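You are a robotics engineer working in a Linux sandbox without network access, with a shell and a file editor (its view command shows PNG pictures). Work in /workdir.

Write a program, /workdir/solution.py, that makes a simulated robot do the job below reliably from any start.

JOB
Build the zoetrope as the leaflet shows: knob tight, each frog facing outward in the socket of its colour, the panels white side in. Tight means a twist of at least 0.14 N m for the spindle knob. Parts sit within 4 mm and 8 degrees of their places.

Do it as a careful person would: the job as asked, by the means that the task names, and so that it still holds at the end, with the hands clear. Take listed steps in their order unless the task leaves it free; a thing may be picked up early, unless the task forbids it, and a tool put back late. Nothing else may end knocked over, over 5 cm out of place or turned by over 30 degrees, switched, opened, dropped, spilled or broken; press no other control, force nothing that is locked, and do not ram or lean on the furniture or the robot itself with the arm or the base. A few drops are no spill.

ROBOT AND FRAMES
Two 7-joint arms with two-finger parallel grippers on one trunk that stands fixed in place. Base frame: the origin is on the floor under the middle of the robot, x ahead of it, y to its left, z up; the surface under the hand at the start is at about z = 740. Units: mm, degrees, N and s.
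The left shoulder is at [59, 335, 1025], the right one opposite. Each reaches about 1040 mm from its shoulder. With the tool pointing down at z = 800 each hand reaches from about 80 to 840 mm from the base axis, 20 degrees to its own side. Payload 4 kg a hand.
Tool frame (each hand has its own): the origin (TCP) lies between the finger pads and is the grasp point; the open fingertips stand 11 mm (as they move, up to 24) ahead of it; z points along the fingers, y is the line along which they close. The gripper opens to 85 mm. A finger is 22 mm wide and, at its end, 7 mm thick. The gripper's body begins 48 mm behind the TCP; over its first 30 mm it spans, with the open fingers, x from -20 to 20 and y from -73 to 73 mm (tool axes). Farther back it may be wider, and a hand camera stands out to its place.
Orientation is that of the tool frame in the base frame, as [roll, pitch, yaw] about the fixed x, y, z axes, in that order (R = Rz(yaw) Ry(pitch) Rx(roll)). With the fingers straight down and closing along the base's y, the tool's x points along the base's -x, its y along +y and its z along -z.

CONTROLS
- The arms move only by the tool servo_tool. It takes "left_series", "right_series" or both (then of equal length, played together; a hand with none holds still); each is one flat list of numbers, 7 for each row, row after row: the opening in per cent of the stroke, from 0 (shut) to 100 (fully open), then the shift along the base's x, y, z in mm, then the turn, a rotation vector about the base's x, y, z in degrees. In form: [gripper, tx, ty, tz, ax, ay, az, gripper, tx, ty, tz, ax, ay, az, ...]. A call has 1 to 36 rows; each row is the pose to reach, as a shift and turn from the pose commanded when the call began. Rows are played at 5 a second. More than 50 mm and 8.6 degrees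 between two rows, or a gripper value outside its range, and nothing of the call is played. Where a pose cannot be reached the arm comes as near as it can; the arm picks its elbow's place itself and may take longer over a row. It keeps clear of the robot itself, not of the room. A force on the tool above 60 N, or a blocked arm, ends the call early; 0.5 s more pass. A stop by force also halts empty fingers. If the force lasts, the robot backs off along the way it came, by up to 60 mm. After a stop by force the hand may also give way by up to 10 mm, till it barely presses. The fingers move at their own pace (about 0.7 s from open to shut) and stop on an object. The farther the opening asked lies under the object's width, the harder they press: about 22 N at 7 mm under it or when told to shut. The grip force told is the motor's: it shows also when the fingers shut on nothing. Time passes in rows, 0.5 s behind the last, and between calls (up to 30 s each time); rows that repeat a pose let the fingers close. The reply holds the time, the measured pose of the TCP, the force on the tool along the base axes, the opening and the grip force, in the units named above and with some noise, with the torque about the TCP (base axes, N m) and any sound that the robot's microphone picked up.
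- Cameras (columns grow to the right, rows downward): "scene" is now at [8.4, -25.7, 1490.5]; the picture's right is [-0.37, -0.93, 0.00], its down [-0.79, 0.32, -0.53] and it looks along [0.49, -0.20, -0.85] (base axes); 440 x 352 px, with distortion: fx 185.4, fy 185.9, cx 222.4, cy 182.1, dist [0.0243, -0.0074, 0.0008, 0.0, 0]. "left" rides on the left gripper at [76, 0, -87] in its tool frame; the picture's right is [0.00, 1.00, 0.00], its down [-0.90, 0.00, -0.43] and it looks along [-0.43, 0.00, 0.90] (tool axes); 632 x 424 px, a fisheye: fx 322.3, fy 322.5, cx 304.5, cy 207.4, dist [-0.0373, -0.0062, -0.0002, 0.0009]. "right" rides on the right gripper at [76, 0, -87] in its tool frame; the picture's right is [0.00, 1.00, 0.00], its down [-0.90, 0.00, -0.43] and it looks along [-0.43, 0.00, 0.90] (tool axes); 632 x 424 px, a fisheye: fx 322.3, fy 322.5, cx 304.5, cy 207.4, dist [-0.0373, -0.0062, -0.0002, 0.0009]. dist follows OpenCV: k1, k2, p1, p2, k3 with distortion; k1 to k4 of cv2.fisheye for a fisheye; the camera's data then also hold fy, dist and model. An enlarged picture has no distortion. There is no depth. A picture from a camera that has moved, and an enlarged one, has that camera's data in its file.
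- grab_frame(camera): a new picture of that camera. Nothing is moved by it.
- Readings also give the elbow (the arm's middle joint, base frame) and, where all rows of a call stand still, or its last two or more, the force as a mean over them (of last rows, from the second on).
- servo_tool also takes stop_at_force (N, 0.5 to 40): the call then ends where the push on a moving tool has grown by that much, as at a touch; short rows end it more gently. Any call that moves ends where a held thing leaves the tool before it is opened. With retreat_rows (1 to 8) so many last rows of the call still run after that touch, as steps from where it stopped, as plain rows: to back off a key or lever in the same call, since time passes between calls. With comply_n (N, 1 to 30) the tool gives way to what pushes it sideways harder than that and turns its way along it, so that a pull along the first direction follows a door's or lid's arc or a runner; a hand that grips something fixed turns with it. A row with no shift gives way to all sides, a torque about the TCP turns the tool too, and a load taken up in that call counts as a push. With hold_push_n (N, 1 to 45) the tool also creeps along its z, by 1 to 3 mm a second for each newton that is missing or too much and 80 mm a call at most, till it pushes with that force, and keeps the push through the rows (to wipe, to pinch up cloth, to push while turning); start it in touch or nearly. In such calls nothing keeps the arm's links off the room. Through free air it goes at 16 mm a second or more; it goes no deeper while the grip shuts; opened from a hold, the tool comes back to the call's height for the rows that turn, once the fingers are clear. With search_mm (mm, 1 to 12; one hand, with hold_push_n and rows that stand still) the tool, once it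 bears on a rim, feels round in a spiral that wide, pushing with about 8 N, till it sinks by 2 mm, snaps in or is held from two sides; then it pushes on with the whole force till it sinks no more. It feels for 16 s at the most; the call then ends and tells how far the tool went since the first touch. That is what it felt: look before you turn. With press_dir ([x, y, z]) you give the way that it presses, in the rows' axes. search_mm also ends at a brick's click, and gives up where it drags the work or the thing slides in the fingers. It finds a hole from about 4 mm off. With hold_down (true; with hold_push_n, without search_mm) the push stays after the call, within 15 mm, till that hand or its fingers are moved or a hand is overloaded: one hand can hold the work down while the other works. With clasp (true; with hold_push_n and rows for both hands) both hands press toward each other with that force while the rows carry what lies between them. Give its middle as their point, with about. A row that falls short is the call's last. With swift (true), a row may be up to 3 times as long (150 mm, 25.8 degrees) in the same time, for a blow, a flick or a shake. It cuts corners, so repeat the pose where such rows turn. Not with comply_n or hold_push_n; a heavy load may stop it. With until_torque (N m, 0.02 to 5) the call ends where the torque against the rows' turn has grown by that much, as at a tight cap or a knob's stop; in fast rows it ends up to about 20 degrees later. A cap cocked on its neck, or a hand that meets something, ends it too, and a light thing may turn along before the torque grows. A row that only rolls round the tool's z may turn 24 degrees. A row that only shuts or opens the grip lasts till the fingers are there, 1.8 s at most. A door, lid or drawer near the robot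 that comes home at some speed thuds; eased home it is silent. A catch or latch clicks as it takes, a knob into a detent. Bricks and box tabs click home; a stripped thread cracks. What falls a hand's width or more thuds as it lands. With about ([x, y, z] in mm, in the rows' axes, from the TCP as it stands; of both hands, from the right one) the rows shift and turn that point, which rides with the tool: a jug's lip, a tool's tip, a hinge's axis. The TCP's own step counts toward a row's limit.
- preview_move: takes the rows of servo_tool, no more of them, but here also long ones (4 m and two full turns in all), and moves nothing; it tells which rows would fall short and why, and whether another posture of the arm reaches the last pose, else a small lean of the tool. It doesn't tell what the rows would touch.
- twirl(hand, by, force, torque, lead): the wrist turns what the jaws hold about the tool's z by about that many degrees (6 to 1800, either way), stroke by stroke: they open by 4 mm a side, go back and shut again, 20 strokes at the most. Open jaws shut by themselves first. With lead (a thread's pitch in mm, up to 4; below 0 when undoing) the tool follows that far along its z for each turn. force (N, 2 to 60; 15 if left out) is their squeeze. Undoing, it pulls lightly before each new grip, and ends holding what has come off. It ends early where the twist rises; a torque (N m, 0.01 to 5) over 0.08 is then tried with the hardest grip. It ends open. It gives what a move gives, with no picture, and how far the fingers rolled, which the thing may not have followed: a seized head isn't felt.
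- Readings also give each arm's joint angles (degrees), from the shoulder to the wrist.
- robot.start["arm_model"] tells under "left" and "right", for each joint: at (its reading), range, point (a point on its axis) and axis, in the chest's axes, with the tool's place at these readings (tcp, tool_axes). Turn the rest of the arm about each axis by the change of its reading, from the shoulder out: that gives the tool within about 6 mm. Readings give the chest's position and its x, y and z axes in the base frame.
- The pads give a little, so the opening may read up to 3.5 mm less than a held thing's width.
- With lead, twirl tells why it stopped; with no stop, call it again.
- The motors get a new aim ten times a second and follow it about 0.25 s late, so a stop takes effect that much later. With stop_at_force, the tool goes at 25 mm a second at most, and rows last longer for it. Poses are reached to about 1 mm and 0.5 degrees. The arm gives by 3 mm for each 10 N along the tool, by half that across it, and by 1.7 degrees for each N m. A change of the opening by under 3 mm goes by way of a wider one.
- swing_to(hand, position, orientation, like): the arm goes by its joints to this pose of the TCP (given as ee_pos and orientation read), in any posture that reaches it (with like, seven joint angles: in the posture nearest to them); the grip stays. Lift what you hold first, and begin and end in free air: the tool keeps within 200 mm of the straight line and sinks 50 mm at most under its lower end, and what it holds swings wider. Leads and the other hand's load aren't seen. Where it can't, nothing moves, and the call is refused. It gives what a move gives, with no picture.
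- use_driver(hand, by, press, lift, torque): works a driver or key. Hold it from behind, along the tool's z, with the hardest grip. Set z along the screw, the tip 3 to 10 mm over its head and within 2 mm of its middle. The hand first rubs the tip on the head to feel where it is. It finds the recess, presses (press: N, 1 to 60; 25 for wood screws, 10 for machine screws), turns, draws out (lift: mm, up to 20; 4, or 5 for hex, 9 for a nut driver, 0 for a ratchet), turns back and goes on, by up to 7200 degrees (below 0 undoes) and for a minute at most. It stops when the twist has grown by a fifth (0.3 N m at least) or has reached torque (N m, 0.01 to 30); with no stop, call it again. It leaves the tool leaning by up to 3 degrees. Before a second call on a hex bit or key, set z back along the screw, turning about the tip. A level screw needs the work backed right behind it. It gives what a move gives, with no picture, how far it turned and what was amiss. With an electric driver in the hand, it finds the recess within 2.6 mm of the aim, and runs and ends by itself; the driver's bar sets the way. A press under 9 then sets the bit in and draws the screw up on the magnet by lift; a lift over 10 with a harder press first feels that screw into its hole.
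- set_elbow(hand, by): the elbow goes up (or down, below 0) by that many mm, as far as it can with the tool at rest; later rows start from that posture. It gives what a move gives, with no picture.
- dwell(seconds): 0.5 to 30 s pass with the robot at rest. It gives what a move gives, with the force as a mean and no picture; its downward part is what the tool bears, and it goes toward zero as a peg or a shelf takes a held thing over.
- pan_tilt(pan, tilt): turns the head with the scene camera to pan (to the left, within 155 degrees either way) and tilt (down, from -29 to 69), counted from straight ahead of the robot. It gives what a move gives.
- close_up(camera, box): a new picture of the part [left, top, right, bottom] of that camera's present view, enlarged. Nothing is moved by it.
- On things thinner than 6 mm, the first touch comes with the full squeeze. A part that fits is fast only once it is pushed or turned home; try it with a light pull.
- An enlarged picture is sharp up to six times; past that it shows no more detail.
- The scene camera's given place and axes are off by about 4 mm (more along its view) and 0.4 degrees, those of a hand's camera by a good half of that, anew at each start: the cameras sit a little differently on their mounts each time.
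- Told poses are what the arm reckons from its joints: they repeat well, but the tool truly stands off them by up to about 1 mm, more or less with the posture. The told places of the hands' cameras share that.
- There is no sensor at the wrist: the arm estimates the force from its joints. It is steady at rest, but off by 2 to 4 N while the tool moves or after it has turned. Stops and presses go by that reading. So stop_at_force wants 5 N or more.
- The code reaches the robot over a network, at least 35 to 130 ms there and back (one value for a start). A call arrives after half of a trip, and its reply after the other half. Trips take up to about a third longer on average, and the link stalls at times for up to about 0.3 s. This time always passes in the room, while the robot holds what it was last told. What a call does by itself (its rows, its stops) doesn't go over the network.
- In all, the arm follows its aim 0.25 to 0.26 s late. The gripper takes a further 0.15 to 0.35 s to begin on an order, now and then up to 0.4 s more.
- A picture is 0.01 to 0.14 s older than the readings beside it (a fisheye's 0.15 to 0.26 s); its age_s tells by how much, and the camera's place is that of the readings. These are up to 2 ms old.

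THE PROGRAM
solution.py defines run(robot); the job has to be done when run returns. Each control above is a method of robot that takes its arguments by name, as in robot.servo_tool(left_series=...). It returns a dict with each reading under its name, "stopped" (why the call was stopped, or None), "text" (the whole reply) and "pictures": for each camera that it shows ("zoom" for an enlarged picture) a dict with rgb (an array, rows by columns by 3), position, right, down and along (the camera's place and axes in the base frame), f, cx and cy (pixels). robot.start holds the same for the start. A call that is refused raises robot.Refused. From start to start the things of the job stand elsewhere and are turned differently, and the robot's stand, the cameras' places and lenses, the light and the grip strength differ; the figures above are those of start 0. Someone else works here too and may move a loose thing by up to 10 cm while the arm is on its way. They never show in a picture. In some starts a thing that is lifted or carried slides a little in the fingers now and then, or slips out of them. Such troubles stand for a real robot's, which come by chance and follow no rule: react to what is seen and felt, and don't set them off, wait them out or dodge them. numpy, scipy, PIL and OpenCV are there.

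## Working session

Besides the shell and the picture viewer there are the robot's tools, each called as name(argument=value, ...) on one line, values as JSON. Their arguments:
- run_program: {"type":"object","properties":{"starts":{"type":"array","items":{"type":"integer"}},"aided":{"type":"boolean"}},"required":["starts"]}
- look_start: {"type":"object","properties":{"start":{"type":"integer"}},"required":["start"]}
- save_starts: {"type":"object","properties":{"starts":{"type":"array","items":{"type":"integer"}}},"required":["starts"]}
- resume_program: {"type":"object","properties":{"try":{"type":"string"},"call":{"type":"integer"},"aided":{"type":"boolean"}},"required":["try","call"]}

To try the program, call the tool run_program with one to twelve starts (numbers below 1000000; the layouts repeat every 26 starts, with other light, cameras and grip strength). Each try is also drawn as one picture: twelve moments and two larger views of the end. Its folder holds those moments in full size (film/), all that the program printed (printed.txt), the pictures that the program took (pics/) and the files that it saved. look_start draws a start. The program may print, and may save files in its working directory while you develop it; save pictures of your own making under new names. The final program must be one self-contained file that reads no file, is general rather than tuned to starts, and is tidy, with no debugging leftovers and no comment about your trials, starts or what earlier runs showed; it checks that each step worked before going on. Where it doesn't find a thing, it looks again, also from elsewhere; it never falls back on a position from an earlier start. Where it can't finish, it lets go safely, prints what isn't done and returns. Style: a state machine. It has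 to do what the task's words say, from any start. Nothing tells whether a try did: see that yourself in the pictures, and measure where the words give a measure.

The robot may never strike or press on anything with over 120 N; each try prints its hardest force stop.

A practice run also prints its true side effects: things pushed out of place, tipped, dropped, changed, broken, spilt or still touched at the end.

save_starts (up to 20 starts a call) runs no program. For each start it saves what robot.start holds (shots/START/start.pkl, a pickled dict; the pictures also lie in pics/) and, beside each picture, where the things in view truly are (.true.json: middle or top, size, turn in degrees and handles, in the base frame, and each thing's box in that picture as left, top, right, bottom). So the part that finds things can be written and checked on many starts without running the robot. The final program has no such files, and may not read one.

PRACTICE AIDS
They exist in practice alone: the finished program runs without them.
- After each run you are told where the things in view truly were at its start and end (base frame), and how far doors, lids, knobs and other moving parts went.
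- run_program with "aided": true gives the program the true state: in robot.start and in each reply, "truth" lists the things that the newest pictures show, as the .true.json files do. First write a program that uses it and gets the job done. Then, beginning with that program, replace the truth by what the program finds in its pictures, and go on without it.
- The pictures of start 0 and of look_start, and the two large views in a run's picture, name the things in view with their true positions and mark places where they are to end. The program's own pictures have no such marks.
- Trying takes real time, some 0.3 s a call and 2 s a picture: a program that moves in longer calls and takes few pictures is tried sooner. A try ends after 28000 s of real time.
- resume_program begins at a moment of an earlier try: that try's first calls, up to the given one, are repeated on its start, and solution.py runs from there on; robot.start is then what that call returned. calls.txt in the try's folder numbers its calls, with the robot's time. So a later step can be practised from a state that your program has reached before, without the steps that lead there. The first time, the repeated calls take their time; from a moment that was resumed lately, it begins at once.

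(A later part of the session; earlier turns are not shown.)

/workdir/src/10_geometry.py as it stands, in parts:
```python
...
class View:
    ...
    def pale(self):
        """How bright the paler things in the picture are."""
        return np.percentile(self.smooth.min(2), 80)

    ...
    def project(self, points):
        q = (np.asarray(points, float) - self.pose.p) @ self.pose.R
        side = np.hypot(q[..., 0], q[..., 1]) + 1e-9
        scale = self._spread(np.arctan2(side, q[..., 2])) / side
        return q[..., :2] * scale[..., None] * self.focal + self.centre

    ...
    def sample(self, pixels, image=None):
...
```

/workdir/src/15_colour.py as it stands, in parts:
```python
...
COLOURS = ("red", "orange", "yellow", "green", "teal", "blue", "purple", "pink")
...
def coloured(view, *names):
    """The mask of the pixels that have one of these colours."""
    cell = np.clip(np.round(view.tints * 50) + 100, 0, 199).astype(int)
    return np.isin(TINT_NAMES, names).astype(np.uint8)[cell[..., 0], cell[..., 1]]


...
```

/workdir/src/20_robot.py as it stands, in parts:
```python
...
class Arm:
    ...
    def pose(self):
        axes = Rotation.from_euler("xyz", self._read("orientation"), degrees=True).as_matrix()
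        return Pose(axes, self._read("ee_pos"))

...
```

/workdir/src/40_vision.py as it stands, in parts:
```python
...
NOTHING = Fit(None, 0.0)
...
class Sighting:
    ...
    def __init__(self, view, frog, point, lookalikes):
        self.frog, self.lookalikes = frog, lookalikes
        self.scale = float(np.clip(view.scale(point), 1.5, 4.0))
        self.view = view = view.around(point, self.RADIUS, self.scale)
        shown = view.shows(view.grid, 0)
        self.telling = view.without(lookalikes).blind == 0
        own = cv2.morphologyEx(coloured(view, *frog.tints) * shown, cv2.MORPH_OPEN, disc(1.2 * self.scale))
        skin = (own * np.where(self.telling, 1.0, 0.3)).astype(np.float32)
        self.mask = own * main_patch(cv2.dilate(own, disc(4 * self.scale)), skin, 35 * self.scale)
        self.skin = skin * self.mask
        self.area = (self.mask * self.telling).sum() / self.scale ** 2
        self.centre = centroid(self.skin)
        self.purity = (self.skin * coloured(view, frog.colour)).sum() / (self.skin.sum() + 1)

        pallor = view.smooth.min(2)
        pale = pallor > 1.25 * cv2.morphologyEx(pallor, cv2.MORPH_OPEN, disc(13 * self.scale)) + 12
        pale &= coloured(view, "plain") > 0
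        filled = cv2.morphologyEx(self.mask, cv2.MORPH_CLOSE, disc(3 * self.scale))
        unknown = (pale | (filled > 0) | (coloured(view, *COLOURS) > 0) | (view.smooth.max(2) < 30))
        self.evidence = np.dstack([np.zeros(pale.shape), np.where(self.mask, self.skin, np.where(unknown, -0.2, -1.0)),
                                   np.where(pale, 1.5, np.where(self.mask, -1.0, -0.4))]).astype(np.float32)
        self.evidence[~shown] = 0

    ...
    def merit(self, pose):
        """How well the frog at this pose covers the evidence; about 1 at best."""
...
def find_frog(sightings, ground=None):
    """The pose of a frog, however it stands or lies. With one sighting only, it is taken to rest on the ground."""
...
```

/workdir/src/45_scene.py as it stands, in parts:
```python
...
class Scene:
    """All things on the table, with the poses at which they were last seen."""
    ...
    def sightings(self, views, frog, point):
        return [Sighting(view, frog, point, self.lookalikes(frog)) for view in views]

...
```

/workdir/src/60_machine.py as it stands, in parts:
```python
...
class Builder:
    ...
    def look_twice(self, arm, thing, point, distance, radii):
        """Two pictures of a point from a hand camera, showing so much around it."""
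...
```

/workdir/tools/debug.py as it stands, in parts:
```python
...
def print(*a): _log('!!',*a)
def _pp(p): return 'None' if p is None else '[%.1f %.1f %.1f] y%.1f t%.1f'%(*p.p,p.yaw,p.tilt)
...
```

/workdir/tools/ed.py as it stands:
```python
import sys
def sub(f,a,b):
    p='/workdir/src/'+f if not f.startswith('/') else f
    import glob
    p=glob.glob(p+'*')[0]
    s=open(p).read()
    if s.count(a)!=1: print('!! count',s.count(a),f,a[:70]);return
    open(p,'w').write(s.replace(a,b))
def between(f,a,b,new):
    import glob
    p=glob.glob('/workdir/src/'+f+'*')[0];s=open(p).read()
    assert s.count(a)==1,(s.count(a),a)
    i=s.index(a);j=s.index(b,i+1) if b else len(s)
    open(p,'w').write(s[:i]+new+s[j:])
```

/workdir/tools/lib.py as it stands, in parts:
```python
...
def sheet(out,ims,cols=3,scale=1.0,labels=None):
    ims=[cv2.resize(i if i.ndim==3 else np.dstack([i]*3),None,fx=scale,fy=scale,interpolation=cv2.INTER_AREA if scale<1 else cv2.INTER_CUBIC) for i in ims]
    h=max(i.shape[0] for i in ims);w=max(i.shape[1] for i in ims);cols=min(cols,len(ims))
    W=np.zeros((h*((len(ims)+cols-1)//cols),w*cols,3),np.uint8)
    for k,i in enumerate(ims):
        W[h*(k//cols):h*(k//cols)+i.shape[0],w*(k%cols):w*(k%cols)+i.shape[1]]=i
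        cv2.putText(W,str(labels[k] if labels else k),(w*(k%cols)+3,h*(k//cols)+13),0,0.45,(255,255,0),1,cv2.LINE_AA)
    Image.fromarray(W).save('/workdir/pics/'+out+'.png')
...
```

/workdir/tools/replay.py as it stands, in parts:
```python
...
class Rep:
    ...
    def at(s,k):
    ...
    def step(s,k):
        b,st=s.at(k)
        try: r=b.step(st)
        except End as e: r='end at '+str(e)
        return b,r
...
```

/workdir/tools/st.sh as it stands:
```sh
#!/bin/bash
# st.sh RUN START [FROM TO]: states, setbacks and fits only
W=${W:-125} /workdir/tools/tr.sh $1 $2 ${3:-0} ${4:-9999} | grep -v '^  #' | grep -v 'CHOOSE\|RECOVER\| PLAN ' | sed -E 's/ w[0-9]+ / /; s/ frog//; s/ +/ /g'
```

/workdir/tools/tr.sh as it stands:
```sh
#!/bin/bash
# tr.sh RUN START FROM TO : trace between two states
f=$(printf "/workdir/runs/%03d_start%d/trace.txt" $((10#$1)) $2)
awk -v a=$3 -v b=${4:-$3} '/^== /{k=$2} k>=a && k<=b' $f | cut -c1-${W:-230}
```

View /workdir/pics/a.png

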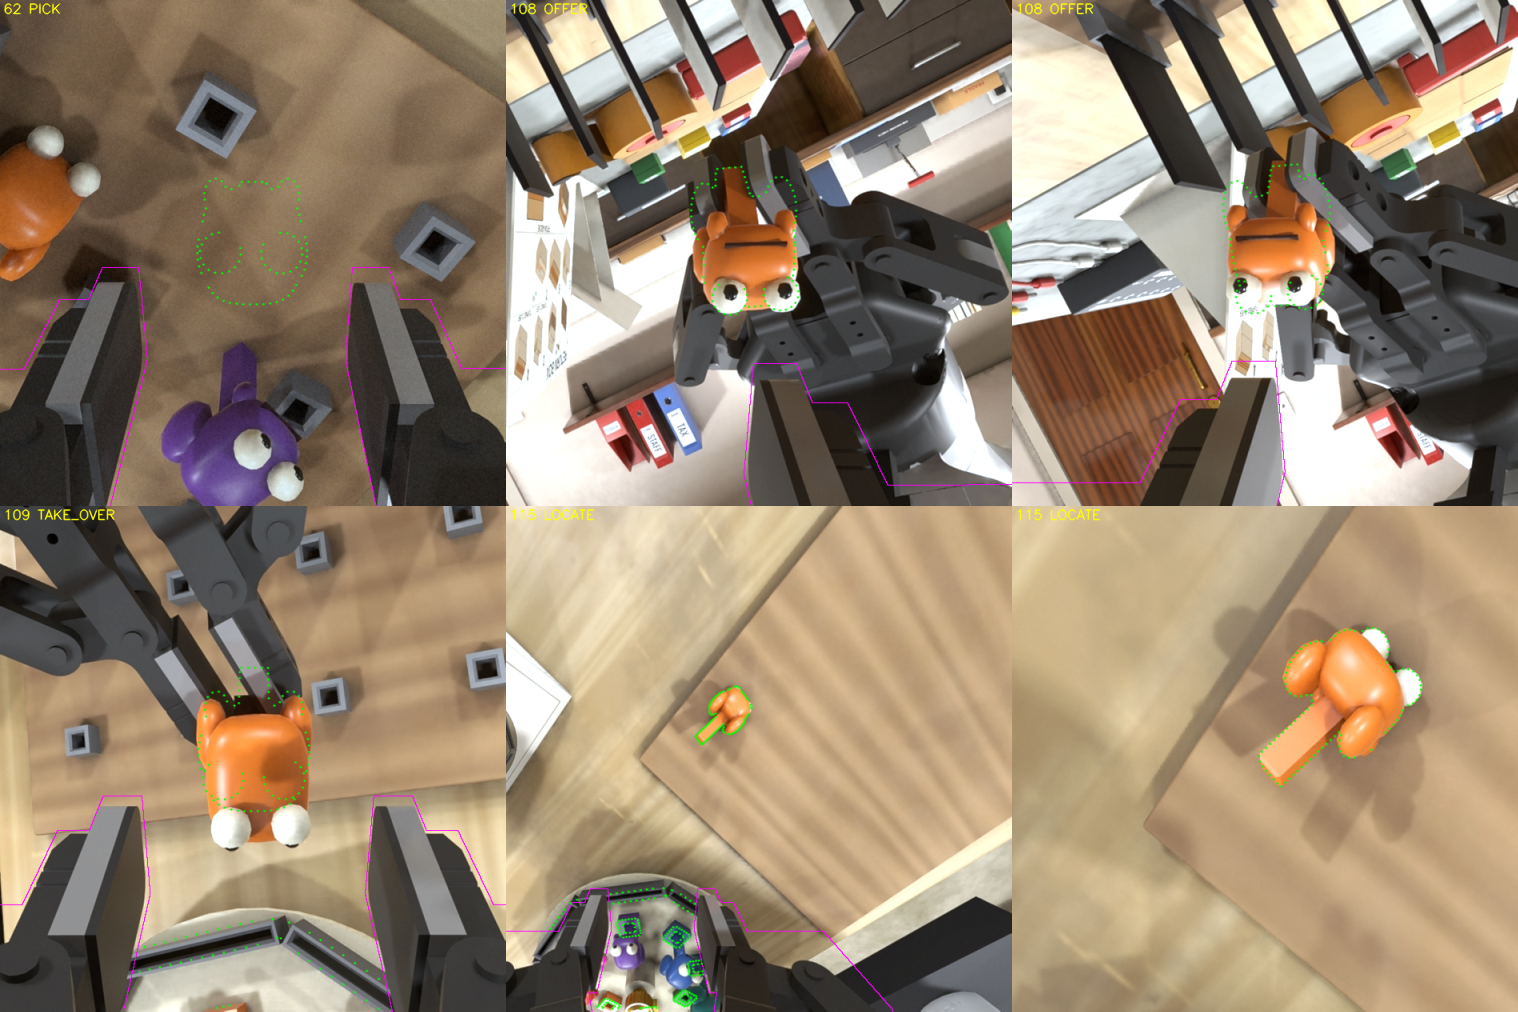

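```bash
cd /workdir/tools; cat > /tmp/e.py <<'E'
from replay import *; import lib; from lib import _pp,_U; lib._log=lambda *a:None
ims=[];lb=[]
R=Rep(26,113)
for k in (115,118,121,136):
    b,s=R.at(k); p=b.part
    views=b.look_twice(b.arm,p,p.place,200+p.size/2,(p.size/2+115,p.size+15))
    S=b.scene.sightings(views,p,p.pose(p.middle*.8)); f=find_frog(S); print(k,_pp(f.pose),f.merit,[round(s.merit(f.pose),2) for s in S],[round(s.purity,2) for s in S], b.arm.camera.cast.tolist())
    for s in S:
        px=s.view.project(f.pose((0,0,8))); print('   stem',s.view.sample(px[None]),np.round(s.view.sample(px[None],s.view.tints)*100))
        ims+= [s.view.rgb, np.clip(127+127*s.evidence[...,1],0,255).astype(np.uint8)]; lb+=[str(k)]*2
ims=[cv2.resize(i,(300,300)) for i in ims]
sheet('a',ims,4,1.0,lb)
E
PYTHONPATH=$PYTHONPATH:. python3 /tmp/e.py
```

```text
115 [612.5 -297.9 778.2] y103.5 t109.0 0.7742807563569927 [np.float64(0.73), np.float64(0.81)] [np.float32(1.0), np.float32(1.0)] [1.1201695203781128, 1.0, 0.8691601157188416]
   stem [[254.7 177.5  98.3]] [[ 35. -56.]]
   stem [[254.5 188.9 130.1]] [[ 29. -35.]]
118 [612.9 -297.5 779.0] y106.9 t109.1 0.3238794800595797 [np.float64(0.82), np.float64(-0.17)] [np.float32(1.0), np.float32(1.0)] [1.1201695203781128, 1.0, 0.8691601157188416]
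   stem [[240.  163.7 121.9]] [[ 37. -28.]]
   stem [[255.  189.4 106.2]] [[ 29. -55.]]
121 [612.6 -297.7 777.0] y105.7 t109.5 0.4219260047109106 [np.float64(0.42), np.float64(0.43)] [np.float32(1.0), np.float32(1.0)] [1.1201695203781128, 1.0, 0.8691601157188416]
   stem [[255.  181.3 101.1]] [[ 33. -55.]]
   stem [[254.5 182.8 138.5]] [[ 32. -26.]]
136 [612.3 -297.1 777.5] y114.1 t108.1 0.46813385706477234 [np.float64(0.24), np.float64(0.7)] [np.float32(1.0), np.float32(1.0)] [1.1201695203781128, 1.0, 0.8691601157188416]
   stem [[255.  184.3 102.3]] [[ 31. -56.]]
   stem [[254.9 192.3 140.2]] [[ 27. -30.]]
```

View /workdir/pics/a.png

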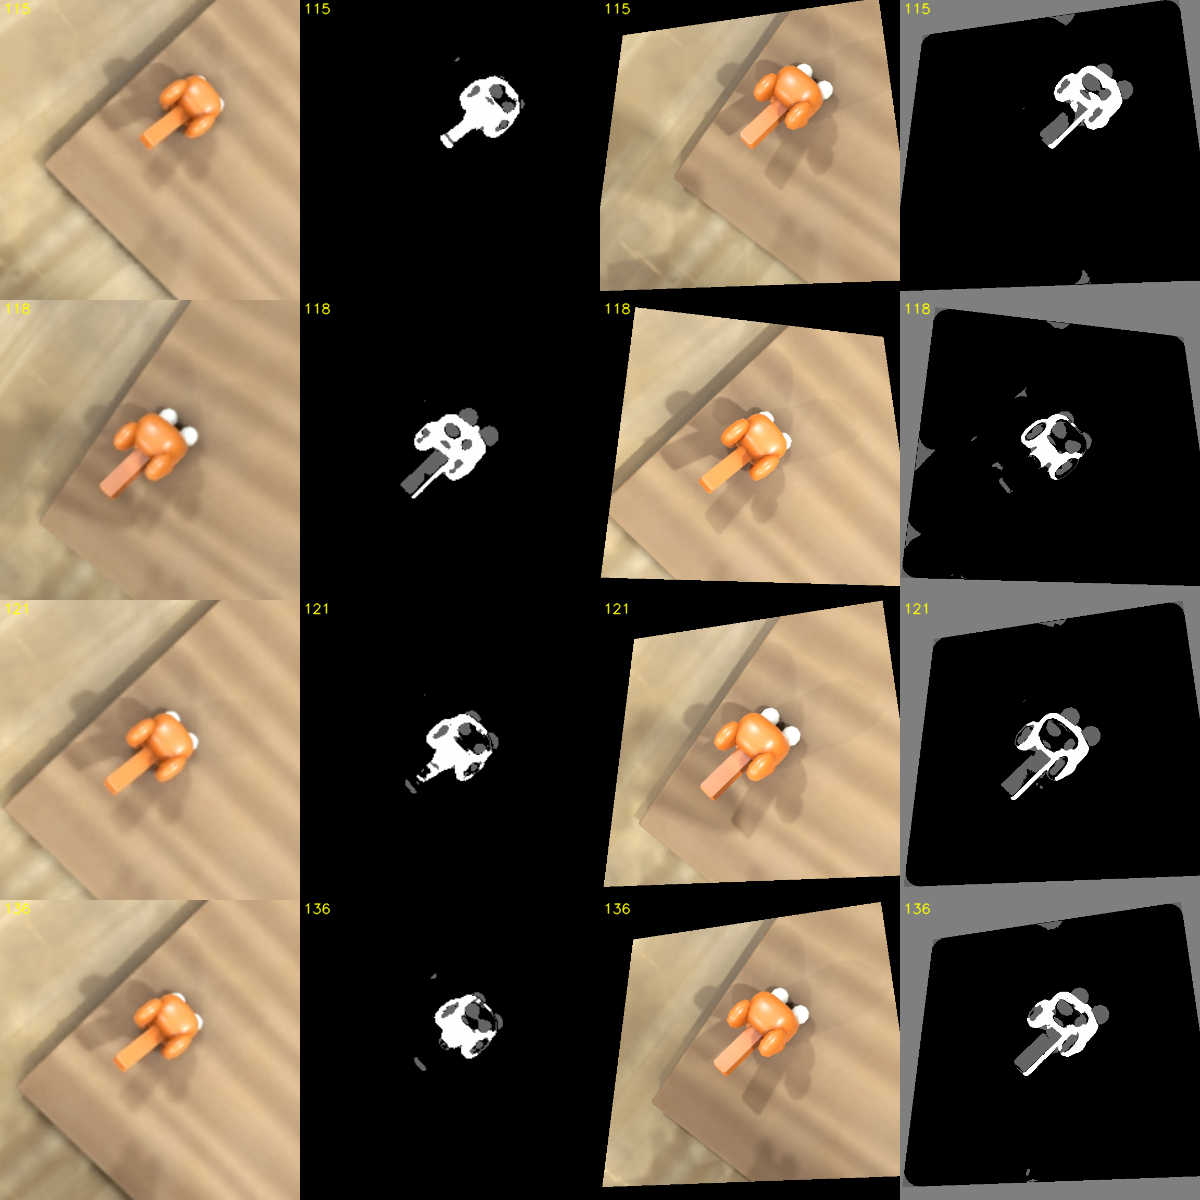

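```bash
cd /workdir/tools; cat > /tmp/ed1.py <<'E'
from ed import *
sub('40','''        unknown = (pale | (filled > 0) | (coloured(view, *COLOURS) > 0) | (view.smooth.max(2) < 30))
        self.evidence = np.dstack([np.zeros(pale.shape), np.where(self.mask, self.skin, np.where(unknown, -0.2, -1.0)),
                                   np.where(pale, 1.5, np.where(self.mask, -1.0, -0.4))]).astype(np.float32)
''','''        brightness = view.smooth.max(2)
        unknown = pale | (filled > 0) | (coloured(view, *COLOURS) > 0) | (brightness < 30)
        for_skin = np.select([self.mask > 0, (brightness > 248) & ~pale, unknown], [self.skin, 0.0, -0.2], -1.0)
        for_eyes = np.select([pale, self.mask > 0], [1.5, -1.0], -0.4)
        self.evidence = np.dstack([np.zeros(pale.shape), for_skin, for_eyes]).astype(np.float32)
''')
E
PYTHONPATH=$PYTHONPATH:. python3 /tmp/ed1.py; PYTHONPATH=$PYTHONPATH:. python3 /tmp/e.py | grep -v stem | cut -c1-110; cd ..; tools/st.sh 26 105 169 186 | cut -c1-150 | grep -v -e "^ refit" -e "^ platter"
```

```text
115 [612.5 -297.8 778.6] y105.7 t108.9 0.8666597376403532 [np.float64(0.83), np.float64(0.91)] [np.float32(1.0
118 [612.9 -297.5 779.1] y107.7 t109.3 0.8385081403634838 [np.float64(0.84), np.float64(0.84)] [np.float32(1.0
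121 [612.6 -297.7 777.0] y105.7 t109.5 0.8237502076345624 [np.float64(0.79), np.float64(0.85)] [np.float32(1.0
136 [612.3 -297.1 777.5] y114.0 t108.1 0.7960404107542057 [np.float64(0.73), np.float64(0.86)] [np.float32(1.0
== 169 CARRY panel 4 left t1725.7 [536.3 310.4 751.1] y-0.1 t0.3 m0.94 
!! test drop panel 4 [527.5 -48.1 1013.4] y-65.7 t179.6
!! carry: dropped
== 171 SEARCH panel 4 left t1735.6 None m0.00 
== 173 INSPECT left t1898.7 
== 175 LOCATE panel 5 right t1921.9 [470.9 -70.0 777.8] y166.5 t0.6 m1.00 
== 177 LOCATE panel 1 right t1938.7 [518.5 -4.4 782.1] y-58.7 t1.0 m0.98 
== 179 LOCATE panel 4 right t1946.7 [455.3 235.0 906.9] y-1.0 t178.0 m0.39 
!! locate: the panel 4 is not where it was
== 181 SEARCH panel 4 right t1958.4 None m0.00 
== 183 LOCATE panel 4 right t2118.2 [398.8 -171.6 851.8] y33.2 t112.6 m0.39 
!! locate: the panel 4 is not where it was
== 185 SEARCH panel 4 right t2142.3 None m0.14 
```

```bash
cd /workdir/tools; cat > /tmp/e.py <<'E'
from replay import *; import lib; from lib import _pp,_U; lib._log=lambda *a:None
import pickle
R=Rep(26,105); out=[]
o=Scene.stray_panel
for k in (171,181,185,196):
    if R.snaps[k][0]!='SEARCH': print(k,R.snaps[k][0]); continue
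    got=[]
    Scene.stray_panel=lambda s,v,p:(got.append(v),NOTHING)[1]
    b,r=R.step(k)
    out+=[(k,v) for v in got[:2]]
pickle.dump(out,open('/tmp/s105.pkl','wb'))
sheet('a',[v.rgb for k,vs in out for v in vs],4,.6,[str(k) for k,vs in out for v in vs])
E
PYTHONPATH=$PYTHONPATH:. python3 /tmp/e.py
```

```text
(no output)
```

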